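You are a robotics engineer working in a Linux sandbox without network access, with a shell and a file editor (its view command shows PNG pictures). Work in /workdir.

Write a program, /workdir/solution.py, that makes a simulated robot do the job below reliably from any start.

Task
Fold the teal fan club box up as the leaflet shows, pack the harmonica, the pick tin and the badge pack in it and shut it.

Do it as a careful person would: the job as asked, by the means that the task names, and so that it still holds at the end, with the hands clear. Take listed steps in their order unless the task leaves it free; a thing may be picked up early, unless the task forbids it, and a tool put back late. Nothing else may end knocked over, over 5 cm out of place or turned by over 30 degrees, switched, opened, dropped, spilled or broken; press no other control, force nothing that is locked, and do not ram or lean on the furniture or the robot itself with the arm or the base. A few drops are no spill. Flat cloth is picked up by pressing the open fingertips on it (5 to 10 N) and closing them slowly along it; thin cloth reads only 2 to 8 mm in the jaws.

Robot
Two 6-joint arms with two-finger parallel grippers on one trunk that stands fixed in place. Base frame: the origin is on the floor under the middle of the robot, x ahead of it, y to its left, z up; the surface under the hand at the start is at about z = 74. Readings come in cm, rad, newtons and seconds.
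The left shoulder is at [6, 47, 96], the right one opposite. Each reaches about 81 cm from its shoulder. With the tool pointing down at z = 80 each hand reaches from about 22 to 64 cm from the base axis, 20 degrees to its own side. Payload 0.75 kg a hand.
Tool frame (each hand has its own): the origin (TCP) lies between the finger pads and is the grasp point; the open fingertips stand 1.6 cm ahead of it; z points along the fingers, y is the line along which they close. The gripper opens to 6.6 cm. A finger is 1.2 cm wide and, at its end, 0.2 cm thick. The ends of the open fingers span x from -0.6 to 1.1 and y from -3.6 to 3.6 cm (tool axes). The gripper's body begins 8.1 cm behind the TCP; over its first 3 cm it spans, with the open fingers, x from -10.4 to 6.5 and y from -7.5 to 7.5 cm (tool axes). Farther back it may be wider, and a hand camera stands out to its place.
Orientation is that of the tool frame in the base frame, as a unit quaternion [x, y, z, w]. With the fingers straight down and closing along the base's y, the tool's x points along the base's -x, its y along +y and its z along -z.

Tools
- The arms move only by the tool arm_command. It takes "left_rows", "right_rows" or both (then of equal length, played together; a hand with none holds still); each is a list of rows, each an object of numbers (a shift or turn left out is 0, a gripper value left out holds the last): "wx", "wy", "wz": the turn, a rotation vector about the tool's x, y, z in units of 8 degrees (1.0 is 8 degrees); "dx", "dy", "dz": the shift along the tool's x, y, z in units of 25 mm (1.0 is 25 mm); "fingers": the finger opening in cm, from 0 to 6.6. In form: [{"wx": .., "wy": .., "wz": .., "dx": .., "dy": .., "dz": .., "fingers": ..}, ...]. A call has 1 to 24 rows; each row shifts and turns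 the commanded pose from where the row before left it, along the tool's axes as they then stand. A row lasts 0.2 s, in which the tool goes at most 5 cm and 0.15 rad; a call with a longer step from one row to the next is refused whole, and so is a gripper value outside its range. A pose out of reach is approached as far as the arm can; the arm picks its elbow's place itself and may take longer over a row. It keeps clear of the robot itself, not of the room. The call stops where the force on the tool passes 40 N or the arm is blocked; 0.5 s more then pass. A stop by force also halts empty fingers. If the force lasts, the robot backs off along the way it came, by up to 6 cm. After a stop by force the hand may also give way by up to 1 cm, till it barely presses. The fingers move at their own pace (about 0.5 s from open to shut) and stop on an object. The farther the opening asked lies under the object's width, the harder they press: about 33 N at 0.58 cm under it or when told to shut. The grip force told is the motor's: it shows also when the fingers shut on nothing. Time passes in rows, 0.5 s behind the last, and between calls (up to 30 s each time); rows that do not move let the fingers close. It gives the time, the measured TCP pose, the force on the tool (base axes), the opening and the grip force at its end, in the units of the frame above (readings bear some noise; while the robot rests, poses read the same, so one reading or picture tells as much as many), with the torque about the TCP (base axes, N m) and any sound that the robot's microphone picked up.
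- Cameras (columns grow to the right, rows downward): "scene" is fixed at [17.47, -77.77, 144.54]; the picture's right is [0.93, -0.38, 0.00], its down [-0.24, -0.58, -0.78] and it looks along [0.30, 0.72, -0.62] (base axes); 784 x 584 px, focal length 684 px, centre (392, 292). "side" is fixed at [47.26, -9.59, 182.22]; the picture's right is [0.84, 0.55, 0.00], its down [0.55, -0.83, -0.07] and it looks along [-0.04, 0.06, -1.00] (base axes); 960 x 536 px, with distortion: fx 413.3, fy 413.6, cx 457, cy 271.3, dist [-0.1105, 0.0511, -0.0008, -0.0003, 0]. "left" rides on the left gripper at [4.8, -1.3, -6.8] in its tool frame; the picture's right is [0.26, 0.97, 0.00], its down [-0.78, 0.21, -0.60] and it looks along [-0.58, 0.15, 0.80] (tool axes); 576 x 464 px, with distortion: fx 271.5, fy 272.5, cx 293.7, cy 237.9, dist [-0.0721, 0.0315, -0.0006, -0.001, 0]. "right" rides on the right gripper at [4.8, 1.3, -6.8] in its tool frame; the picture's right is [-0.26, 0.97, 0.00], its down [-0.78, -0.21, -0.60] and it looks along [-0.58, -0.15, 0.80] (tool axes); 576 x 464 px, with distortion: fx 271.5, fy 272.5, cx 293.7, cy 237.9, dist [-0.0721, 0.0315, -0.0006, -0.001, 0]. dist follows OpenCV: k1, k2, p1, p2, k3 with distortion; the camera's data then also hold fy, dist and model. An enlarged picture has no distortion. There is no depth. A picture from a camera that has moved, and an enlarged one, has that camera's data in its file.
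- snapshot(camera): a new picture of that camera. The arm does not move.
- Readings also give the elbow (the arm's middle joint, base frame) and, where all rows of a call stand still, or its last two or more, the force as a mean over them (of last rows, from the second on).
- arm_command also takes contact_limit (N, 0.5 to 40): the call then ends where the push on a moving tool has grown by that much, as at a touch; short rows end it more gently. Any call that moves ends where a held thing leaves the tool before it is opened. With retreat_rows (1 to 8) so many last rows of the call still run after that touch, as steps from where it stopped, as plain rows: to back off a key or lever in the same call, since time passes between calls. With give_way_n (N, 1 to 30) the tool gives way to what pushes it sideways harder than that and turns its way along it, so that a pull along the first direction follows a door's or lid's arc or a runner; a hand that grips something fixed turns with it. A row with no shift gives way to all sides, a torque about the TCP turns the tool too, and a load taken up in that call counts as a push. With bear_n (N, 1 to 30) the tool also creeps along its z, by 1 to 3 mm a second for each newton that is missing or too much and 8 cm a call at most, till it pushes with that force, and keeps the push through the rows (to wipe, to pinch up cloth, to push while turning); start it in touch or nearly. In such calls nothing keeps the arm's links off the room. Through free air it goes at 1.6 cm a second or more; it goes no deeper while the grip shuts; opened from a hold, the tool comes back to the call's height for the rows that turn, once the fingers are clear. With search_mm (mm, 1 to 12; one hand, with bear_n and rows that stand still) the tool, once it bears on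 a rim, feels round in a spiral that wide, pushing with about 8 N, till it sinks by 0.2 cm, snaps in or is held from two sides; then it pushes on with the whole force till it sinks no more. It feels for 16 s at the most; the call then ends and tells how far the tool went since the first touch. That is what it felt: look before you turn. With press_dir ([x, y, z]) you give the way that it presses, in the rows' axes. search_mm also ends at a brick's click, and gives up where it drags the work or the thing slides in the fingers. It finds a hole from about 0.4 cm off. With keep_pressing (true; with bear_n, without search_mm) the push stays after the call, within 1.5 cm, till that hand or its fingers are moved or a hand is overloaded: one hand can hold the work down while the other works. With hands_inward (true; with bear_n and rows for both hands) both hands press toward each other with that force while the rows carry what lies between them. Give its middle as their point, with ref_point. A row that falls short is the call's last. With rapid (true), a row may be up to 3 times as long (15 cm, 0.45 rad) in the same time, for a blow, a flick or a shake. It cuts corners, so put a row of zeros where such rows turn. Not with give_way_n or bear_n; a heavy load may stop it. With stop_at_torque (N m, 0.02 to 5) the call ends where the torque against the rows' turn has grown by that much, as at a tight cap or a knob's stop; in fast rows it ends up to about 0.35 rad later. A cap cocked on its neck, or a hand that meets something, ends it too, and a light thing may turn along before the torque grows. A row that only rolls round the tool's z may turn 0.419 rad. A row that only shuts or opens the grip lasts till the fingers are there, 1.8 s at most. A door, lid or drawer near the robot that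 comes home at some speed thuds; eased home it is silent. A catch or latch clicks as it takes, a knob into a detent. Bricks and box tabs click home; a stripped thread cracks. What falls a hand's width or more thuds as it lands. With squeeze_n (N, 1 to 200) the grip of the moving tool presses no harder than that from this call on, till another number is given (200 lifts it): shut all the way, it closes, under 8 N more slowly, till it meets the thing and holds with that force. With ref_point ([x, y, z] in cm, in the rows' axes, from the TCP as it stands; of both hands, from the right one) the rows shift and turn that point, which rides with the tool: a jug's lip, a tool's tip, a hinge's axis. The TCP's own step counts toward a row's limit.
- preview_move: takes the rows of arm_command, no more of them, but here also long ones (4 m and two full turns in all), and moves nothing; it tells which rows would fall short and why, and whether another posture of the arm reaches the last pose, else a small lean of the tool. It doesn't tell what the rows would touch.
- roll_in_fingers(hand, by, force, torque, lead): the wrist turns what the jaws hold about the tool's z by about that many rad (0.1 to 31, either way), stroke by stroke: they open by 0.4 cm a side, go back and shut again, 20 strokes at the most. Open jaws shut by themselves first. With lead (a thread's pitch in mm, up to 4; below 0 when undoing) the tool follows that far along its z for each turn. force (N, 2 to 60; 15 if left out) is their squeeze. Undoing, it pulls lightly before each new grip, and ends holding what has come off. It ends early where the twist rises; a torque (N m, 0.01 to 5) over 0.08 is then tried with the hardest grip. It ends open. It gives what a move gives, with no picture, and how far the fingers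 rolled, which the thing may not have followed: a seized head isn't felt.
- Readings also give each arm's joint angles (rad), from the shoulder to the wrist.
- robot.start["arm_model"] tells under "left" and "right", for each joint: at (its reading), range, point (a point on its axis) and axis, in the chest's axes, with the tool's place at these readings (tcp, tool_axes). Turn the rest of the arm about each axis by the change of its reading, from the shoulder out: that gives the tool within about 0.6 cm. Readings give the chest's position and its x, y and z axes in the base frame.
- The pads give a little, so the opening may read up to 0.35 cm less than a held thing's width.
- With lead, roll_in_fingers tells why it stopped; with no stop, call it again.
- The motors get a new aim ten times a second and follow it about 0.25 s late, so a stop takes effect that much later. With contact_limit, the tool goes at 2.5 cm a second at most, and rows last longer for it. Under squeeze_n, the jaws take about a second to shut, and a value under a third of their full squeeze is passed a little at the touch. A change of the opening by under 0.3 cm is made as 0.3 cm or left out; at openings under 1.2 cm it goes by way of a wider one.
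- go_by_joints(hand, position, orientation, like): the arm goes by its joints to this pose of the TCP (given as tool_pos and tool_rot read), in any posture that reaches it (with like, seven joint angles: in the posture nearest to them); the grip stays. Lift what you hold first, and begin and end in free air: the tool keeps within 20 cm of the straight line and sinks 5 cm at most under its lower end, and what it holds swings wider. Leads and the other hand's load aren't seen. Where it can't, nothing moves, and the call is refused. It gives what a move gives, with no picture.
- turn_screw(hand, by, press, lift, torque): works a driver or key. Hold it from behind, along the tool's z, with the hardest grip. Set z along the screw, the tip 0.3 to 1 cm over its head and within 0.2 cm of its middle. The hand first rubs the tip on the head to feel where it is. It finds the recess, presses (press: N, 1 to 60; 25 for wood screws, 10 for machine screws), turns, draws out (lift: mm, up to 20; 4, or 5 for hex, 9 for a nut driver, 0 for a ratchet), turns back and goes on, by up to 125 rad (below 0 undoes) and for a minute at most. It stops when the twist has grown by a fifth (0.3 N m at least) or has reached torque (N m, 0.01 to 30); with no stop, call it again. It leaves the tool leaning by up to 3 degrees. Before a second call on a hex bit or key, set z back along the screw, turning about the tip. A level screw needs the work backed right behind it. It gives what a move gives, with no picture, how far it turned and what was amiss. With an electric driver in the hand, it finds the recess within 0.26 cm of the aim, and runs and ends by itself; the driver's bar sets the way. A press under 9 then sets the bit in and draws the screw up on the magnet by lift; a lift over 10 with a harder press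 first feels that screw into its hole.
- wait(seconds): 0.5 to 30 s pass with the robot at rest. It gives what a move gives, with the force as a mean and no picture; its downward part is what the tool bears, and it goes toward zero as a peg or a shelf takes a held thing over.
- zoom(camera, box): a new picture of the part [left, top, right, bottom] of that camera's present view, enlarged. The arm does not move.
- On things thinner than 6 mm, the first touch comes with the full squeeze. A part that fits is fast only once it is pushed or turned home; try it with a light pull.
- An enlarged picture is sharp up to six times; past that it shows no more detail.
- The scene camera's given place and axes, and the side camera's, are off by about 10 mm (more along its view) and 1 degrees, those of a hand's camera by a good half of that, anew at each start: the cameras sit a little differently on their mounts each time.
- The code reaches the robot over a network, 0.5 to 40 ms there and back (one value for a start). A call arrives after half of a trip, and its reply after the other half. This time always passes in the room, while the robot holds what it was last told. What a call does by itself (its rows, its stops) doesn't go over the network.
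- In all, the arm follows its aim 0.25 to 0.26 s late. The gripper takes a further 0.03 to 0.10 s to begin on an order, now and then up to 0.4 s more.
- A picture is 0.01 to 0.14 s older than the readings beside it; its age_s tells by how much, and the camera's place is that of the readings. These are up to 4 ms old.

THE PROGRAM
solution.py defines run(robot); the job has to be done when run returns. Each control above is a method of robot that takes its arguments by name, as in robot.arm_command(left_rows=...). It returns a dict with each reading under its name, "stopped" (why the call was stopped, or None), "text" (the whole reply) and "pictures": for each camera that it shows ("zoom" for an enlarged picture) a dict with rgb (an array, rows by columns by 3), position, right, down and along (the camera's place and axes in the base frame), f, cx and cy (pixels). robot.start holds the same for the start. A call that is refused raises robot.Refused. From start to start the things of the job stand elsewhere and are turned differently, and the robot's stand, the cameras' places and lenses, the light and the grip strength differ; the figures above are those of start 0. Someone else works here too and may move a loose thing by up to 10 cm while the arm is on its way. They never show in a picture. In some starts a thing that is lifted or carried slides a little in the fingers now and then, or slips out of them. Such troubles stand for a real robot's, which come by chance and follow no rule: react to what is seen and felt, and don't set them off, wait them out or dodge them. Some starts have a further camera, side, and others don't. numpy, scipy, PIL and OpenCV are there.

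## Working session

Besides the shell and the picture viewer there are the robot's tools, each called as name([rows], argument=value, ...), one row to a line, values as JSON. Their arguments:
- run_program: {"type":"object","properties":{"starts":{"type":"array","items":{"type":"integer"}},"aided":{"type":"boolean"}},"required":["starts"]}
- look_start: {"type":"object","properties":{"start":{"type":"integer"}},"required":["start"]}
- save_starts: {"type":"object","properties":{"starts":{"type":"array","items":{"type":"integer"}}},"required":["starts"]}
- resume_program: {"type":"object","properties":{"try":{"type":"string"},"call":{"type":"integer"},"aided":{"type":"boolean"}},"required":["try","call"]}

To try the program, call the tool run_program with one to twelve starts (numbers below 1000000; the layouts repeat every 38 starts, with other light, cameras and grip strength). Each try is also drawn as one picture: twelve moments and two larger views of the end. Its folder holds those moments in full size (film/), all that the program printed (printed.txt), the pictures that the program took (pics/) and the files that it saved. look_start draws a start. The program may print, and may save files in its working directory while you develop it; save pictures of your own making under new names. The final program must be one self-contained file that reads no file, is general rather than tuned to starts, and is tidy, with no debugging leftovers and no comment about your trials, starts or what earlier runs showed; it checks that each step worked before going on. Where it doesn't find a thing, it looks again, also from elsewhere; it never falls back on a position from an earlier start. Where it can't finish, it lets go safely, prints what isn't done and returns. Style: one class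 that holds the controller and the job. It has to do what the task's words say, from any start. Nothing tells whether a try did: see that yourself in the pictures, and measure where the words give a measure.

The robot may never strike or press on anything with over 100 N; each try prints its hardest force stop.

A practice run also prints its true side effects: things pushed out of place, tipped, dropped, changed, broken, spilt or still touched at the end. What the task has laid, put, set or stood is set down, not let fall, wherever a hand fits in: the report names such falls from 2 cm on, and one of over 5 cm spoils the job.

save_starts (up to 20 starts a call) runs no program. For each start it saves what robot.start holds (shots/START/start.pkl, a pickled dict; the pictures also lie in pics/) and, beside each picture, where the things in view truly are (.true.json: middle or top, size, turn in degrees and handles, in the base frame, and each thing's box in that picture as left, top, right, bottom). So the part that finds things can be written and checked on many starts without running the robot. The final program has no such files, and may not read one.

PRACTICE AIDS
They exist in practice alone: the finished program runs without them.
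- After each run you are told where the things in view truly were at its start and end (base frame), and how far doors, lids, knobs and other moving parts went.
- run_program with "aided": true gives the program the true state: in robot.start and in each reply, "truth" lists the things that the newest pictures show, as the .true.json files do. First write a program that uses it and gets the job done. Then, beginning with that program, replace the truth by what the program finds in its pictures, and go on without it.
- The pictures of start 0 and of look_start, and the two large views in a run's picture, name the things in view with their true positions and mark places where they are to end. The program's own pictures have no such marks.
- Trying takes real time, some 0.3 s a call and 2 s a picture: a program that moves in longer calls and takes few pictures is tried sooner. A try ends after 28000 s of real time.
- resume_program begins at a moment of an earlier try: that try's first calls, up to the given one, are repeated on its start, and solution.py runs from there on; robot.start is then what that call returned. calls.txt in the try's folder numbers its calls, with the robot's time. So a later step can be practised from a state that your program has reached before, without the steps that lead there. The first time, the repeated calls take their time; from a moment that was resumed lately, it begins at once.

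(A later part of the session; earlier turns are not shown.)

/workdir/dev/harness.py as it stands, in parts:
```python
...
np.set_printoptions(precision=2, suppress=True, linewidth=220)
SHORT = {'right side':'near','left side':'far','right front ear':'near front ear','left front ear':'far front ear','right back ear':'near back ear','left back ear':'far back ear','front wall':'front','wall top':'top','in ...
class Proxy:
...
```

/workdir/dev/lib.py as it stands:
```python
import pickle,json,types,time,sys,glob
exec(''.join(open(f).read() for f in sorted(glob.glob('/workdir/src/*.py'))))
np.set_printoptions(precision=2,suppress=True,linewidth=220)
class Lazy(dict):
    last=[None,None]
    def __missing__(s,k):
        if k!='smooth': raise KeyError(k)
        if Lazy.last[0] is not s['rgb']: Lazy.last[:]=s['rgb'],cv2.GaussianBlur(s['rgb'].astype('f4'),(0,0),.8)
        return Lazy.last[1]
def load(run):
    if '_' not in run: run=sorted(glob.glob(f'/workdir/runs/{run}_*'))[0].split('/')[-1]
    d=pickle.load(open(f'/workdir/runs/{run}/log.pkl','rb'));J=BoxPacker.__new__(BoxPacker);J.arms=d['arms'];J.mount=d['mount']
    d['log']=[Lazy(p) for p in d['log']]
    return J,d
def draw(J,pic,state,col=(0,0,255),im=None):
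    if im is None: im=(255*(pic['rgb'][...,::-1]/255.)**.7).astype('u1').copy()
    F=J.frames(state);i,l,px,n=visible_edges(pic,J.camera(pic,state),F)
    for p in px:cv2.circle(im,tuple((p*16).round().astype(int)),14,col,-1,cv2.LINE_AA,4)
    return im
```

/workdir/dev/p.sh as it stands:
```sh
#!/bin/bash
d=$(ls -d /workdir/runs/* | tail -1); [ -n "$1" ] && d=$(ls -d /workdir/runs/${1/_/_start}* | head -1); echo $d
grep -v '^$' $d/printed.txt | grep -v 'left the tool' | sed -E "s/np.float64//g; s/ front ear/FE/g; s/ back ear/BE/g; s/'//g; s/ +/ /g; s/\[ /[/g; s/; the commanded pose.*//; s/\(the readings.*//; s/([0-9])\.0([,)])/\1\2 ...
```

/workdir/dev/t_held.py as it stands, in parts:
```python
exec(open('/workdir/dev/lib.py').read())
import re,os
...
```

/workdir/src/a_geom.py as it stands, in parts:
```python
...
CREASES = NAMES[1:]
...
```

```bash
cd /workdir && ls runs/070_start42 runs/070_start42/film; python3 - <<'E'
import sys;sys.path.insert(0,'/workdir/dev')
from lib import *
import glob
for r in sorted(glob.glob('runs/070_*')):
    J,d=load(r.split('/')[-1])
    print(r)
    for p in d['log'][-5:]:
        s=p.get('after',p['state']); 
        print('  ',p['call'],p['camera'],{k:round(float(s[3+CREASES.index(k)]),0) for k in ('back','lid','flap','near wing','far wing','top')}, s[:3], p.get('n'))
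E
```

```text
runs/070_start42:
calls.txt
ck_s1.pkl
ck_s10.pkl
ck_s11.pkl
ck_s12.pkl
ck_s13.pkl
ck_s14.pkl
ck_s15.pkl
ck_s16.pkl
ck_s2.pkl
ck_s3.pkl
ck_s4.pkl
ck_s5.pkl
ck_s6.pkl
ck_s7.pkl
ck_s8.pkl
ck_s9.pkl
ck_straight.pkl
film
film.png
log.pkl
pics
printed.txt
solution.py

runs/070_start42/film:
00_0s.png
01_50s.png
02_93s.png
03_156s.png
04_242s.png
05_374s.png
06_530s.png
07_746s.png
08_920s.png
09_1139s.png
10_1336s.png
11_1523s.png
runs/070_start40
   1272 left {'back': 35.0, 'lid': 9.0, 'flap': 59.0, 'near wing': 90.0, 'far wing': 92.0, 'top': 97.0} [ 35.19 -10.01   0.33] None
   1282 left {'back': 35.0, 'lid': 9.0, 'flap': 59.0, 'near wing': 90.0, 'far wing': 92.0, 'top': 97.0} [35.21 -9.99  0.36] True
   1286 right {'back': 35.0, 'lid': 9.0, 'flap': 58.0, 'near wing': 90.0, 'far wing': 92.0, 'top': 97.0} [35.21 -9.99  0.33] True
   1288 left {'back': 35.0, 'lid': 9.0, 'flap': 58.0, 'near wing': 90.0, 'far wing': 92.0, 'top': 97.0} [ 35.23 -10.02   0.3 ] True
   1315 right {'back': 89.0, 'lid': 89.0, 'flap': 90.0, 'near wing': 90.0, 'far wing': 90.0, 'top': 97.0} [ 35.5  -10.39  -1.56] True
runs/070_start41
   902 left {'back': 36.0, 'lid': 9.0, 'flap': 58.0, 'near wing': 94.0, 'far wing': 92.0, 'top': 93.0} [ 35.4 -10.    0.2] None
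   909 left {'back': 36.0, 'lid': 9.0, 'flap': 58.0, 'near wing': 94.0, 'far wing': 92.0, 'top': 93.0} [ 35.38 -10.01   0.24] True
   913 right {'back': 34.0, 'lid': 11.0, 'flap': 59.0, 'near wing': 94.0, 'far wing': 93.0, 'top': 93.0} [35.3  -9.99  0.11] True
   915 left {'back': 35.0, 'lid': 11.0, 'flap': 59.0, 'near wing': 94.0, 'far wing': 92.0, 'top': 93.0} [ 35.32 -10.06   0.12] True
   940 right {'back': 89.0, 'lid': 89.0, 'flap': 90.0, 'near wing': 90.0, 'far wing': 90.0, 'top': 93.0} [35.4  -9.97 -1.11] True
runs/070_start42
   820 left {'back': 37.0, 'lid': 6.0, 'flap': 60.0, 'near wing': 91.0, 'far wing': 95.0, 'top': 93.0} [35.06 -9.75  1.18] True
   824 right {'back': 37.0, 'lid': 7.0, 'flap': 59.0, 'near wing': 90.0, 'far wing': 94.0, 'top': 93.0} [35.06 -9.76  1.15] True
   826 left {'back': 36.0, 'lid': 7.0, 'flap': 59.0, 'near wing': 90.0, 'far wing': 95.0, 'top': 93.0} [35.09 -9.81  1.12] True
   854 right {'back': 90.0, 'lid': 89.0, 'flap': 90.0, 'near wing': 90.0, 'far wing': 90.0, 'top': 93.0} [35.09 -9.81  1.12] False
   855 scene {'back': 90.0, 'lid': 89.0, 'flap': 90.0, 'near wing': 90.0, 'far wing': 90.0, 'top': 93.0} [ 35.33 -10.12   0.49] True
runs/070_start43
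   850 left {'back': 30.0, 'lid': 12.0, 'flap': 56.0, 'near wing': 89.0, 'far wing': 95.0, 'top': 92.0} [34.94 -9.77  0.69] None
   856 left {'back': 30.0, 'lid': 12.0, 'flap': 56.0, 'near wing': 89.0, 'far wing': 95.0, 'top': 92.0} [34.97 -9.75  0.69] True
   860 right {'back': 31.0, 'lid': 11.0, 'flap': 57.0, 'near wing': 88.0, 'far wing': 94.0, 'top': 92.0} [34.97 -9.73  0.71] True
   862 left {'back': 31.0, 'lid': 10.0, 'flap': 57.0, 'near wing': 88.0, 'far wing': 94.0, 'top': 92.0} [34.95 -9.78  0.72] True
   887 right {'back': 91.0, 'lid': 89.0, 'flap': 90.0, 'near wing': 90.0, 'far wing': 90.0, 'top': 92.0} [35.06 -9.44 -0.26] True
runs/070_start45
   902 right {'back': 35.0, 'lid': 6.0, 'flap': 59.0, 'near wing': 90.0, 'far wing': 95.0, 'top': 93.0} [35.15 -9.91  0.54] True
   905 right {'back': 35.0, 'lid': 6.0, 'flap': 59.0, 'near wing': 90.0, 'far wing': 95.0, 'top': 93.0} [35.12 -9.93  0.56] True
   907 right {'back': 37.0, 'lid': 4.0, 'flap': 59.0, 'near wing': 90.0, 'far wing': 93.0, 'top': 93.0} [35.11 -9.9   0.61] True
   909 left {'back': 37.0, 'lid': 4.0, 'flap': 59.0, 'near wing': 90.0, 'far wing': 93.0, 'top': 93.0} [35.13 -9.96  0.61] True
   937 right {'back': 89.0, 'lid': 89.0, 'flap': 90.0, 'near wing': 90.0, 'far wing': 90.0, 'top': 93.0} [35.34 -9.91 -0.08] True
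runs/070_start46
   870 left {'back': 32.0, 'lid': 9.0, 'flap': 58.0, 'near wing': 87.0, 'far wing': 94.0, 'top': 93.0} [35.25 -9.93 -1.01] None
   878 left {'back': 32.0, 'lid': 9.0, 'flap': 58.0, 'near wing': 87.0, 'far wing': 94.0, 'top': 93.0} [35.25 -9.92 -1.01] True
   882 right {'back': 31.0, 'lid': 10.0, 'flap': 58.0, 'near wing': 86.0, 'far wing': 94.0, 'top': 93.0} [ 35.2  -10.    -0.97] True
   884 left {'back': 32.0, 'lid': 10.0, 'flap': 58.0, 'near wing': 86.0, 'far wing': 94.0, 'top': 93.0} [ 35.24 -10.03  -1.  ] True
   914 right {'back': 92.0, 'lid': 89.0, 'flap': 90.0, 'near wing': 90.0, 'far wing': 90.0, 'top': 93.0} [ 35.14 -11.58  -1.73] True
runs/070_start49
   790 left {'back': 33.0, 'lid': 9.0, 'flap': 58.0, 'near wing': 91.0, 'far wing': 94.0, 'top': 93.0} [35.11 -9.57  0.52] None
   799 left {'back': 33.0, 'lid': 9.0, 'flap': 58.0, 'near wing': 91.0, 'far wing': 94.0, 'top': 93.0} [35.07 -9.58  0.54] True
   803 right {'back': 33.0, 'lid': 9.0, 'flap': 58.0, 'near wing': 92.0, 'far wing': 93.0, 'top': 93.0} [35.15 -9.58  0.64] True
   805 left {'back': 33.0, 'lid': 9.0, 'flap': 58.0, 'near wing': 92.0, 'far wing': 93.0, 'top': 93.0} [35.17 -9.64  0.63] True
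   832 right {'back': 90.0, 'lid': 89.0, 'flap': 90.0, 'near wing': 90.0, 'far wing': 90.0, 'top': 93.0} [35.5  -9.34 -0.85] True
runs/070_start50
   817 left {'back': 34.0, 'lid': 8.0, 'flap': 59.0, 'near wing': 92.0, 'far wing': 94.0, 'top': 93.0} [35.03 -9.99 -0.74] None
   823 left {'back': 34.0, 'lid': 8.0, 'flap': 59.0, 'near wing': 92.0, 'far wing': 94.0, 'top': 93.0} [ 35.04 -10.01  -0.81] True
   827 right {'back': 34.0, 'lid': 8.0, 'flap': 59.0, 'near wing': 92.0, 'far wing': 94.0, 'top': 93.0} [ 35.06 -10.01  -0.7 ] True
   829 left {'back': 35.0, 'lid': 8.0, 'flap': 59.0, 'near wing': 92.0, 'far wing': 93.0, 'top': 93.0} [ 35.08 -10.05  -0.73] True
   854 right {'back': 90.0, 'lid': 90.0, 'flap': 90.0, 'near wing': 90.0, 'far wing': 90.0, 'top': 93.0} [35.17 -9.85 -1.56] True
runs/070_start52
   861 left {'back': 36.0, 'lid': 8.0, 'flap': 58.0, 'near wing': 88.0, 'far wing': 91.0, 'top': 93.0} [ 35.02 -10.17  -0.42] None
   871 left {'back': 35.0, 'lid': 8.0, 'flap': 58.0, 'near wing': 88.0, 'far wing': 91.0, 'top': 93.0} [ 35.01 -10.21  -0.52] True
   875 right {'back': 37.0, 'lid': 7.0, 'flap': 58.0, 'near wing': 87.0, 'far wing': 91.0, 'top': 93.0} [ 35.03 -10.26  -0.5 ] True
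   877 left {'back': 36.0, 'lid': 7.0, 'flap': 58.0, 'near wing': 87.0, 'far wing': 92.0, 'top': 93.0} [ 35.06 -10.3   -0.55] True
   902 right {'back': 94.0, 'lid': 89.0, 'flap': 90.0, 'near wing': 90.0, 'far wing': 90.0, 'top': 93.0} [ 35.22 -10.49  -2.05] True
runs/070_start53
   847 left {'back': 34.0, 'lid': 11.0, 'flap': 57.0, 'near wing': 87.0, 'far wing': 92.0, 'top': 93.0} [35.09 -9.92  0.58] None
   857 left {'back': 34.0, 'lid': 11.0, 'flap': 57.0, 'near wing': 87.0, 'far wing': 92.0, 'top': 93.0} [35.11 -9.94  0.57] True
   861 right {'back': 34.0, 'lid': 11.0, 'flap': 57.0, 'near wing': 87.0, 'far wing': 92.0, 'top': 93.0} [35.12 -9.95  0.55] True
   863 left {'back': 33.0, 'lid': 11.0, 'flap': 57.0, 'near wing': 87.0, 'far wing': 93.0, 'top': 93.0} [35.13 -9.97  0.56] True
   889 right {'back': 93.0, 'lid': 89.0, 'flap': 90.0, 'near wing': 90.0, 'far wing': 90.0, 'top': 93.0} [35.38 -9.95 -0.61] True
runs/070_start56
   910 left {'back': 38.0, 'lid': 6.0, 'flap': 59.0, 'near wing': 92.0, 'far wing': 95.0, 'top': 93.0} [ 35.   -10.     0.24] None
   918 left {'back': 38.0, 'lid': 6.0, 'flap': 59.0, 'near wing': 93.0, 'far wing': 95.0, 'top': 93.0} [34.98 -9.99  0.3 ] True
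   922 right {'back': 36.0, 'lid': 8.0, 'flap': 58.0, 'near wing': 93.0, 'far wing': 94.0, 'top': 93.0} [ 35.03 -10.02   0.38] True
   924 left {'back': 36.0, 'lid': 8.0, 'flap': 58.0, 'near wing': 93.0, 'far wing': 94.0, 'top': 93.0} [ 35.06 -10.09   0.33] True
   949 right {'back': 89.0, 'lid': 89.0, 'flap': 90.0, 'near wing': 90.0, 'far wing': 90.0, 'top': 93.0} [ 35.25 -10.09  -0.02] True
runs/070_start57
   871 left {'back': 35.0, 'lid': 10.0, 'flap': 57.0, 'near wing': 92.0, 'far wing': 94.0, 'top': 93.0} [ 35.06 -10.01   0.  ] None
   879 left {'back': 35.0, 'lid': 10.0, 'flap': 57.0, 'near wing': 92.0, 'far wing': 94.0, 'top': 93.0} [35.07 -9.99  0.06] True
   883 right {'back': 35.0, 'lid': 8.0, 'flap': 57.0, 'near wing': 91.0, 'far wing': 94.0, 'top': 93.0} [35.06 -9.98  0.05] True
   885 left {'back': 36.0, 'lid': 8.0, 'flap': 58.0, 'near wing': 91.0, 'far wing': 94.0, 'top': 93.0} [ 35.08 -10.02   0.06] True
   910 right {'back': 89.0, 'lid': 89.0, 'flap': 90.0, 'near wing': 90.0, 'far wing': 90.0, 'top': 93.0} [35.19 -9.91 -1.34] True
```

```bash
cd /workdir && for s in 40 41 43 45 49 50 52 53 56 57; do echo "$s"; W=220 dev/p.sh 070_$s | sed -n '/## 15/,$p' | grep -E 'ridge|lid 40|lid 70|tucked|lid 80|press'; done; python3 dev/show.py 070_42 826 854 855 070_46 884 914 070_41 940
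```

```text
40
 ridge 1293 None aim [0 8.3 5.3] is [-0.21 8.11 5.28] F [-5 9 17.] w 0.0 6.4
 lid 40 1300 None aim [-0 -3.19 12.16] is [0.17 -3.11 12.21] F [0 -2 4.] w 6.6 0.0
 lid 70 1302 None aim [-0 -0.27 8.26] is [0.12 -0.4 8.2 ] F [-3 -5 2.] w 6.6 0.0
 tucked 1303 None aim [0 6.8 7.2] is [0.18 7.61 6.14] F [-5 9 -1.] w 0.0 6.4
 lid 80 1304 None aim [-0 0.17 6.75] is [0.3 -0.01 6.61] F [-3 -6 3.] w 6.6 0.0
 press 0 1306 None aim [-0 0.34 5.28] is [-0.01 0.75 5.47] F [-0 -1 4.] w 6.58 0.0
41
 ridge 918 None aim [-0 8.3 5.3] is [-0.12 8.39 5.2 ] F [-2 4 16.] w 0.0 17.4
 lid 40 925 None aim [-0 -3.19 12.16] is [0 -3.4 12.17] F [-2 -3 3.] w 6.6 0.1
 lid 70 927 None aim [-0 -0.27 8.26] is [0.05 -0.41 8.19] F [-4 -5 2.] w 6.6 0.0
 tucked 928 None aim [0 6.8 7.2] is [0.25 7.76 6.18] F [-4 9 -2.] w 0.0 18.5
 lid 80 929 None aim [-0 0.17 6.75] is [0.29 -0.08 6.85] F [-3 -6 5.] w 6.6 0.1
 press 0 931 None aim [-0 0.34 5.28] is [-0.06 0.61 5.41] F [-0 -3 4.] w 6.6 0.1
43
 ridge 865 None aim [0 8.3 5.3] is [-0.08 8.2 5.17] F [-3 5 16.] w 0.0 7.0
 lid 40 872 None aim [-0 -3.19 12.16] is [0.06 -3.4 12.14] F [-3 -4 3.] w 6.6 0.1
 lid 70 874 None aim [-0 -0.27 8.26] is [0.11 -0.32 8.13] F [-4 -4 3.] w 6.6 0.1
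 tucked 875 None aim [0 6.8 7.2] is [0.29 7.62 6.07] F [-4 9 -2.] w 0.0 6.5
 lid 80 876 None aim [-0 0.17 6.75] is [0.41 -0.03 6.9 ] F [-4 -6 7.] w 6.6 0.0
 press 0 878 None aim [-0 0.34 5.28] is [0.08 0.68 5.5 ] F [1 -1 4.] w 6.6 0.1
45
 ridge 915 None aim [0 8.3 5.3] is [-0.28 8.52 5.19] F [-1 2 12.] w 0.0 12.1
 lid 40 922 None aim [-0 -3.19 12.16] is [0.11 -3.16 12.17] F [-1 -2 3.] w 6.59 0.0
 lid 70 924 None aim [-0 -0.27 8.26] is [0.07 -0.46 8.01] F [-4 -6 3.] w 6.59 0.1
 tucked 925 None aim [0 6.8 7.2] is [0.24 7.32 6.51] F [-3 4 -0.] w 0.0 11.6
 lid 80 926 None aim [-0 0.17 6.75] is [0.32 -0.06 6.85] F [-4 -6 10.] w 6.59 0.2
 press 0 928 None aim [-0 0.34 5.28] is [-0.02 0.61 5.29] F [0 -1 4.] w 6.59 0.0
49
 ridge 810 None aim [0 8.3 5.3] is [0.17 8.28 5.3 ] F [-5 6 16.] w 0.0 4.9
 lid 40 817 None aim [-0 -3.19 12.16] is [0.07 -3.35 12.11] F [-3 -4 4.] w 6.6 0.0
 lid 70 819 None aim [-0 -0.27 8.26] is [0.09 -0.48 8.15] F [-4 -5 1.] w 6.6 0.1
 tucked 820 None aim [0 6.8 7.2] is [0.33 7.55 6.38] F [-4 7 -1.] w 0.0 5.1
 lid 80 821 None aim [-0 0.17 6.75] is [0.46 0.1 7.14] F [-3 -5 8.] w 6.6 0.1
 press 0 823 None aim [-0 0.34 5.28] is [0.07 0.58 5.47] F [-0 -1 3.] w 6.59 0.1
50
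 ridge 832 None aim [-0 8.3 5.3] is [-0.02 8.34 5.14] F [-0 1 14.] w 0.0 14.7
 lid 40 839 None aim [-0 -3.19 12.16] is [0.09 -3.3 12.17] F [-3 -5 1.] w 6.57 0.1
 lid 70 841 None aim [-0 -0.27 8.26] is [0.13 -0.38 8.29] F [-3 -5 2.] w 6.57 0.1
 tucked 842 None aim [0 6.8 7.2] is [0.34 7.83 5.99] F [-3 8 -2.] w 0.0 14.5
 lid 80 843 None aim [-0 0.17 6.75] is [0.38 0 6.94] F [-5 -6 6.] w 6.57 0.0
 press 0 845 None aim [-0 0.34 5.28] is [0.02 0.77 5.58] F [0 -1 4.] w 6.57 0.0
52
 ridge 880 None aim [-0 8.3 5.3] is [-0.12 8.27 5.2 ] F [-3 7 18.] w 0.0 21.6
 lid 40 887 None aim [-0 -3.19 12.16] is [0.18 -3.26 12.03] F [-2 -3 2.] w 6.59 0.1
 lid 70 889 None aim [-0 -0.27 8.26] is [0.21 -0.4 8.17] F [-3 -5 2.] w 6.59 0.1
 tucked 890 None aim [0 6.8 7.2] is [0.42 7.91 6.01] F [-5 10 -2.] w 0.0 22.1
 lid 80 891 None aim [-0 0.17 6.75] is [0.49 -0.08 6.87] F [-2 -7 7.] w 6.59 0.1
 press 0 893 None aim [-0 0.34 5.28] is [0.02 0.49 5.23] F [-3 -4 5.] w 6.59 0.0
53
 ridge 867 None aim [0 8.3 5.3] is [-0.17 8.46 5.2 ] F [-3 5 17.] w 0.0 9.6
 lid 40 874 None aim [-0 -3.19 12.16] is [0.1 -3.28 11.96] F [-4 -5 4.] w 6.55 0.1
 lid 70 876 None aim [-0 -0.27 8.26] is [0.18 -0.35 8.18] F [-3 -4 2.] w 6.55 0.4
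 tucked 877 None aim [0 6.8 7.2] is [0.36 7.8 6.07] F [-4 9 -3.] w 0.0 9.6
 lid 80 878 None aim [-0 0.17 6.75] is [0.46 -0.15 6.93] F [-4 -8 6.] w 6.55 0.0
 press 0 880 None aim [-0 0.34 5.28] is [0.11 0.61 5.52] F [-0 -1 4.] w 6.55 0.0
56
 ridge 927 None aim [0 8.3 5.3] is [-0 8.29 5.24] F [-3 6 18.] w 0.0 16.1
 lid 40 934 None aim [-0 -3.19 12.16] is [0.07 -3.23 12.2 ] F [-2 -2 3.] w 6.6 0.0
 lid 70 936 None aim [-0 -0.27 8.26] is [0.11 -0.34 8.22] F [-2 -4 2.] w 6.6 0.0
 tucked 937 None aim [0 6.8 7.2] is [0.24 7.43 6.22] F [-5 7 -2.] w 0.0 16.3
 lid 80 938 None aim [-0 0.17 6.75] is [0.38 -0.06 6.91] F [-4 -6 6.] w 6.59 0.1
 press 0 940 None aim [-0 0.34 5.28] is [0.05 0.67 5.48] F [0 1 4.] w 6.59 0.1
57
 ridge 888 None aim [0 8.3 5.3] is [-0.2 8.34 5.19] F [-5 7 18.] w 0.0 22.5
 lid 40 895 None aim [-0 -3.19 12.16] is [0.09 -3.2 12.14] F [-3 -4 1.] w 6.61 0.0
 lid 70 897 None aim [-0 -0.27 8.26] is [0.09 -0.25 8.17] F [-3 -4 2.] w 6.61 0.1
 tucked 898 None aim [0 6.8 7.2] is [0.22 7.68 6.09] F [-3 9 -2.] w 0.0 21.9
 lid 80 899 None aim [-0 0.17 6.75] is [0.34 -0.06 6.93] F [-4 -7 6.] w 6.59 0.1
 press 0 901 None aim [-0 0.34 5.28] is [0.11 0.68 5.66] F [1 -1 4.] w 6.59 0.1
```

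View /tmp/a.png

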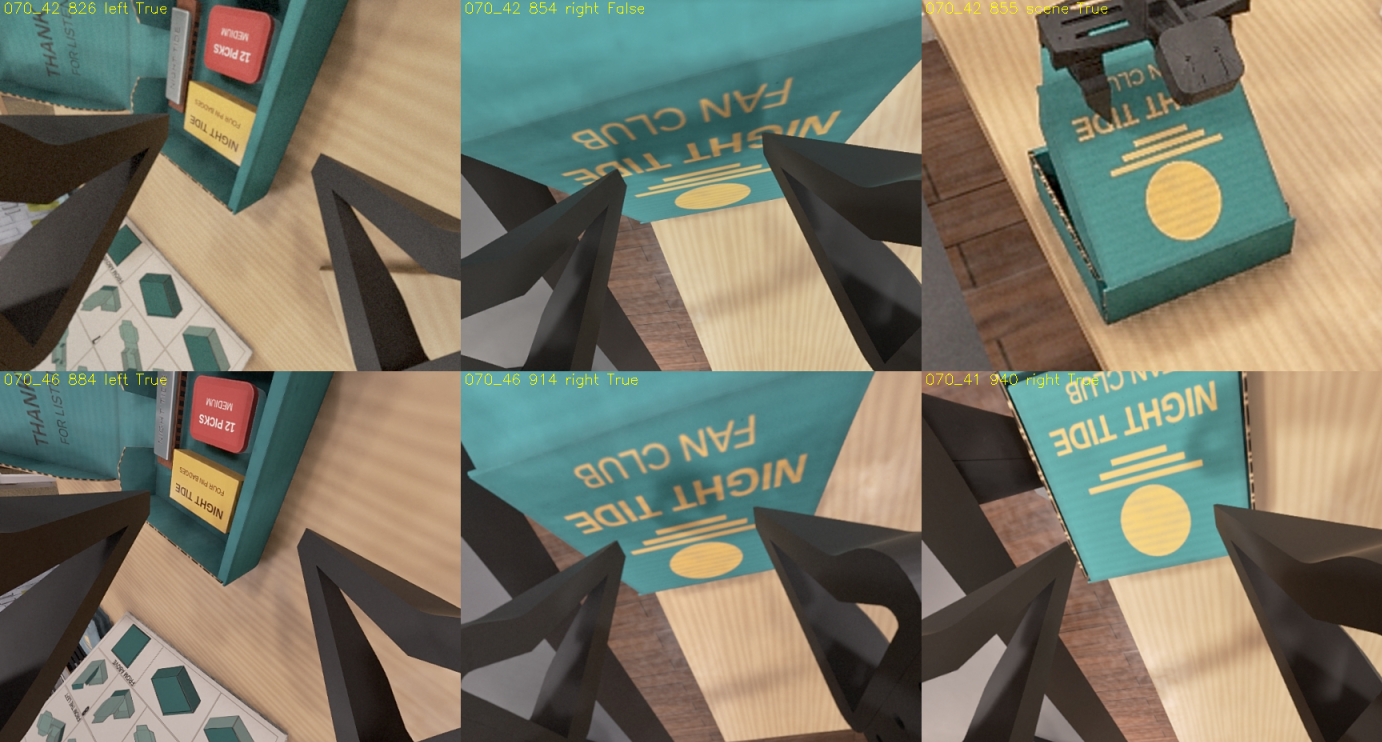

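```bash
cd /workdir && for s in $(ls runs | grep '^069' | sed 's/069_start//'); do echo "$s"; W=260 dev/p.sh 069_$s | sed -n '/## 15/,$p' | grep -E 'lid 40|lid 70|tucked|lid 80|press 0' | sed -E 's/None aim//' | cut -c1-230; done | head -70
```

```text
0
 lid 40 887 (35.4,-10.3,-1,0) {back: 90.5,lid: 38.3,farBE: 90.0} aim [-0 -3.19 12.16] is [0.3 -3.29 12.41] F [-2 -2 4.] w 6.55 0.4
 lid 70 890 (35.4,-10.3,-1,0) {lid: 69.3} aim [-0 -0.27 8.26] is [0.19 -0.45 8.3 ] F [-4 -4 2.] w 6.55 0.0
 tucked 892 (35.7,-10.3,-2,0) {flap: 97.5,pick tin: (32.3,-8.7,75.2,-90,0),badge pack: (38.8,-8.9,75.3,-93,0)} aim [0 6.8 7.2] is [0.48 7.71 6.07] F [-6 8 -3.] w 0.0 0.1
 lid 80 894 (35.8,-10.1,-2,0) {lid: 78.8,flap: 109.6} aim [-0 0.17 6.75] is [0.52 -0 7.06] F [-2 -5 6.] w 6.57 0.3
 press 0 897 (35.8,-10.1,-2,0) {lid: 89.9,flap: 90.1} aim [-0 0.34 5.28] is [0.06 0.79 5.53] F [1 -1 3.] w 6.55 0.2
1
 lid 40 901 (35.2,-10.4,-1,0) {back: 90.5,lid: 40.5} aim [-0 -3.19 12.16] is [0.08 -3.24 12.28] F [-1 -3 3.] w 6.59 0.0
 lid 70 904 (35.2,-10.4,-1,0) {lid: 70.1} aim [-0 -0.27 8.26] is [0.1 -0.46 8.26] F [-3 -6 2.] w 6.59 0.1
 tucked 906 (35.4,-10.4,-3,0) {flap: 98.8,pick tin: (32.4,-8.6,75.2,88,0),badge pack: (38.9,-8.8,75.3,87,0)} aim [0 6.8 7.2] is [0.46 7.74 6.35] F [-5 9 -2.] w 0.0 0.0
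 lid 80 908 (35.5,-10.3,-3,0) {back: 88.6,lid: 80,flap: 106.6} aim [-0 0.17 6.75] is [0.4 0.03 7.05] F [-4 -6 8.] w 6.59 0.3
 press 0 911 (35.4,-10.2,-3,0) {lid: 90.3,flap: 89.6,harmonica: (34.1,-15.2,75.2,-2,0)} aim [-0 0.34 5.28] is [0.12 0.68 5.57] F [1 -1 4.] w 6.59 0.1
10
 lid 40 811 (35.2,-10.1,1,0) {back: 90.5,lid: 39.3} aim [-0 -3.19 12.16] is [0.26 -3.07 12.39] F [0 -1 4.] w 6.56 0.1
 lid 70 814 (35.2,-10,1,0) {lid: 68.8} aim [-0 -0.27 8.26] is [0.18 -0.26 8.24] F [-4 -5 2.] w 6.56 0.1
 tucked 816 (35.4,-9.9,0,0) {flap: 98.0} aim [0 6.8 7.2] is [0.23 7.67 5.98] F [-4 9 -3.] w 0.0 16.9
 lid 80 818 (35.4,-9.9,0,0) {lid: 78.7,flap: 111.7,pick tin: (32.1,-8.3,75.2,94,0)} aim [-0 0.17 6.75] is [0.39 0.1 6.91] F [-3 -6 6.] w 6.56 0.0
 press 0 821 (35.3,-9.7,0,0) {back: 89,lid: 88.9,flap: 90.7,harmonica: (34.9,-14.7,75.2,-179,0),badge pack: (38.4,-8.1,75.3,90,0)} aim [-0 0.34 5.28] is [0 0.8 5.51] F [0 -2 4.] w 6.56 0.1
13
 lid 40 894 (35.7,-10.1,0,0) {back: 90.5,lid: 40.3,farBE: 90.0} aim [-0 -3.19 12.16] is [0.1 -3.13 12.25] F [-1 -2 3.] w 6.6 0.1
 lid 70 897 (35.7,-10,0,0) {lid: 70.1} aim [-0 -0.27 8.26] is [0.11 -0.34 8.22] F [-5 -7 2.] w 6.6 0.0
 tucked 899 (35.9,-10.1,-1,0) {flap: 101.8,pick tin: (33.2,-7.6,75.2,-91,0)} aim [0 6.8 7.2] is [0.4 7.52 6.33] F [-5 9 0.] w 0.0 18.6
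 lid 80 901 (35.9,-10.1,-1,0) {back: 87.6,lid: 81,flap: 107.5,badge pack: (39.5,-8.7,75.3,-90,0)} aim [-0 0.17 6.75] is [0.37 -0.09 7.04] F [-4 -7 6.] w 6.6 0.0
 press 0 904 (35.7,-9.9,-1,0) {lid: 90.8,flap: 89,pick tin: (33,-7.3,75.2,-91,0)} aim [-0 0.34 5.28] is [-0.17 0.76 5.55] F [-1 -2 4.] w 6.6 0.1
16
 lid 40 861 (35.8,-9.9,0,0) {back: 90.5,lid: 39.2,farBE: 90.0} aim [-0 -3.19 12.16] is [0.19 -3.28 12.25] F [-2 -2 3.] w 6.59 0.1
 lid 70 864 (35.8,-9.7,0,0) {lid: 69.2} aim [-0 -0.27 8.26] is [0.16 -0.41 8.27] F [-3 -5 2.] w 6.59 0.0
 tucked 866 (36,-9.8,-1,0) {flap: 99.4,pick tin: (32.8,-8,75.2,92,0)} aim [0 6.8 7.2] is [0.26 7.67 6.12] F [-5 8 -2.] w 0.0 0.7
 lid 80 868 (36.1,-9.5,-1,0) {back: 89,lid: 78.3,flap: 110.4,harmonica: (35.6,-14.6,75.2,179,0),badge pack: (39.3,-8,75.3,90,0)} aim [-0 0.17 6.75] is [0.44 0 7.12] F [-2 -6 7.] w 6.59 0.1
 press 0 871 (36.1,-9.5,-1,0) {lid: 89.8,flap: 89.9,pick tin: (32.8,-7.7,75.2,92,0)} aim [-0 0.34 5.28] is [0.01 0.62 5.58] F [-1 -1 3.] w 6.59 0.1
17
 lid 40 850 (34.7,-9.7,0,0) {back: 90.5,lid: 40.1} aim [-0 -3.19 12.16] is [0.21 -3.2 12.3 ] F [-1 -3 3.] w 6.59 0.1
 lid 70 853 (34.7,-9.6,0,0) {top: 92.4,lid: 70.1} aim [-0 -0.27 8.26] is [0.17 -0.35 8.18] F [-4 -5 2.] w 6.59 0.2
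 tucked 855 (34.9,-9.6,-1,0) {back: 88.5,lid: 72,flap: 102.4,pick tin: (31.4,-7.6,75.2,-90,0)} aim [0 6.8 7.2] is [0.36 7.4 6.61] F [-2 4 1.] w 0.0 17.4
 lid 80 857 (34.9,-10,-2,0) {lid: 84.3,flap: 91.6,harmonica: (34.2,-15.2,75.2,-1,0),badge pack: (38.1,-8.4,75.3,88,0)} aim [-0 0.17 6.75] is [0.31 -0.04 6.73] F [-3 -5 3.] w 6.59 0.1
 press 0 860 (34.9,-9.9,-2,0) {lid: 91.5,flap: 88.0} aim [-0 0.34 5.28] is [0.06 0.81 5.55] F [1 -1 3.] w 6.59 0.1
18
 lid 40 936 (34.9,-9.8,0,0) {back: 90.5,lid: 40.4,farBE: 90.0} aim [-0 -3.19 12.16] is [0.04 -3.21 12.1 ] F [-1 -1 3.] w 6.6 0.5
 lid 70 939 (34.9,-9.7,0,0) {lid: 70.9} aim [-0 -0.27 8.26] is [0.06 -0.35 8.09] F [-4 -4 1.] w 6.6 0.1
 tucked 941 (35.2,-9.7,-1,0) {flap: 108.6,pick tin: (32.2,-7.7,75.2,90,0),badge pack: (38.6,-7.9,75.3,-91,0)} aim [0 6.8 7.2] is [0.23 7.25 6.46] F [-1 5 1.] w 0.0 17.5
 lid 80 943 (35.2,-9.7,-1,0) {lid: 78.5,flap: 118.3} aim [-0 0.17 6.75] is [0.33 -0.05 6.96] F [-5 -6 8.] w 6.57 0.0
 press 0 946 (35.1,-9.6,0,0) {lid: 89.8,flap: 90.5} aim [-0 0.34 5.28] is [0 0.6 5.36] F [-0 -1 4.] w 6.6 0.1
19
 lid 40 1540 (35.6,-9.7,1,0) {back: 90.5,lid: 39.3,nearBE: 90,farBE: 90.0} aim [-0 -3.19 12.16] is [0.1 -3.26 12.26] F [-2 -3 4.] w 6.58 0.2
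 lid 70 1543 (35.6,-9.6,1,0) {lid: 69.1} aim [-0 -0.27 8.26] is [0.19 -0.35 8.3 ] F [-2 -3 2.] w 6.58 0.1
 tucked 1545 (35.8,-9.6,0,0) {flap: 95.8,badge pack: (39.3,-8.1,75.3,90,0)} aim [0 6.8 7.2] is [0.27 7.76 5.98] F [-4 8 -3.] w 0.0 17.1
 lid 80 1547 (35.9,-9.6,0,0) {back: 88.8,lid: 79,flap: 106.3,pick tin: (32.9,-7.9,75.2,93,0)} aim [-0 0.17 6.75] is [0.47 -0.01 7.02] F [-3 -6 6.] w 6.58 0.2
 press 0 1550 (35.8,-9.3,-1,0) {lid: 89.7,flap: 90,harmonica: (35.5,-14.5,75.2,-1,0),pick tin: (32.8,-7.6,75.2,92,0),badge pack: (39.3,-7.8,75.3,89,0)} aim [-0 0.34 5.28] is [0.15 0.62 5.56] F [1 -0 4.] w 6.58 0.1
3
 lid 40 866 (34.5,-10.1,1,0) {back: 90.5,lid: 40.4} aim [-0 -3.19 12.16] is [0.2 -2.94 12.29] F [2 0 4.] w 6.6 0.1
 lid 40 922 (34.5,-10.1,1,0) {back: 90.5,lid: 40.7,nearBE: 90,farBE: 90.0} aim [-0 -3.19 12.16] is [0.23 -3.16 12.08] F [-1 -2 3.] w 6.6 0.2
 lid 40 977 (34.4,-10.1,1,0) {back: 90.5,lid: 39,nearBE: 90.0} aim [-0 -3.19 12.16] is [0.19 -3.36 12.3 ] F [-2 -1 3.] w 6.6 0.4
 lid 40 1031 (34.4,-10.1,1,0) {back: 90.5,lid: 40,nearBE: 90.0} aim [-0 -3.19 12.16] is [0.12 -3.09 12.27] F [0 -2 3.] w 6.6 0.1
 lid 40 1088 (34.5,-10.1,0,0) {back: 90.5,lid: 40.1,nearBE: 90,farBE: 90.0} aim [-0 -3.19 12.16] is [0.12 -3.31 12 ] F [-3 -4 2.] w 6.6 0.0
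4
 lid 40 916 (35,-9.5,0,0) {back: 90.5,lid: 39.6,farBE: 90.0} aim [-0 -3.19 12.16] is [0.02 -3.24 12.04] F [-4 -5 2.] w 6.59 0.0
 lid 40 972 (35.3,-9.5,1,0) {back: 90.5,lid: 39.3,farBE: 90.0} aim [-0 -3.19 12.16] is [0.06 -3.14 12.2 ] F [-2 -2 2.] w 6.57 0.0
 lid 40 1028 (35.2,-9.6,1,0) {back: 90.5,lid: 39.1,nearBE: 90,farBE: 90.0} aim [-0 -3.19 12.16] is [0.13 -3.32 12.07] F [-2 -2 2.] w 6.57 0.0
 lid 40 1078 (35.2,-9.5,1,0) {back: 90.5,lid: 38.5,nearBE: 90,farBE: 90.0} aim [-0 -3.19 12.16] is [0.15 -3.11 12.38] F [-0 -2 2.] w 6.57 0.1
 lid 40 1132 (35.4,-9.7,1,0) {back: 90.5,lid: 39.8,nearBE: 90,farBE: 90.0} aim [-0 -3.19 12.16] is [0.07 -3.25 12 ] F [-1 -1 4.] w 6.59 0.6
6
 lid 40 848 (35.5,-9.8,0,0) {back: 90.5,lid: 39.1,farBE: 90.0} aim [-0 -3.19 12.16] is [0.05 -3.28 12.11] F [-3 -3 3.] w 6.6 0.1
 lid 70 851 (35.6,-9.7,-1,0) {lid: 69,near wing: 87.4} aim [-0 -0.27 8.26] is [0.11 -0.31 8.2 ] F [-4 -4 3.] w 6.6 0.0
 tucked 853 (35.8,-9.6,-1,0) {flap: 100.2,pick tin: (32.7,-7.7,75.2,90,0),badge pack: (39.1,-8.4,75.3,88,0)} aim [0 6.8 7.2] is [0.43 7.66 6.26] F [-4 8 -1.] w 0.0 3.6
 lid 80 855 (35.9,-9.6,-2,0) {back: 88.8,lid: 78.7,flap: 108.9,harmonica: (35.6,-14.6,75.2,176,0)} aim [-0 0.17 6.75] is [0.45 0.01 7.03] F [-3 -6 7.] w 6.6 0.1
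 press 0 858 (35.8,-9.5,-2,0) {lid: 88.9,flap: 91.1} aim [-0 0.34 5.28] is [0.06 0.68 5.42] F [0 -1 5.] w 6.6 0.0
9
 lid 40 947 (35,-11,-2,0) {back: 90.5,lid: 40.5} aim [-0 -3.19 12.16] is [0.23 -3.21 12.18] F [-1 -3 3.] w 6.57 0.4
 lid 70 950 (35,-10.8,-2,0) {lid: 69.9} aim [-0 -0.27 8.26] is [0.22 -0.21 8.16] F [-4 -6 1.] w 6.57 0.1
 tucked 952 (35.2,-10.7,-3,0) {flap: 103.6,pick tin: (32,-8.5,75.2,-91,0)} aim [0 6.8 7.2] is [0.07 7.47 6.26] F [-5 7 -1.] w 0.0 2.2
```

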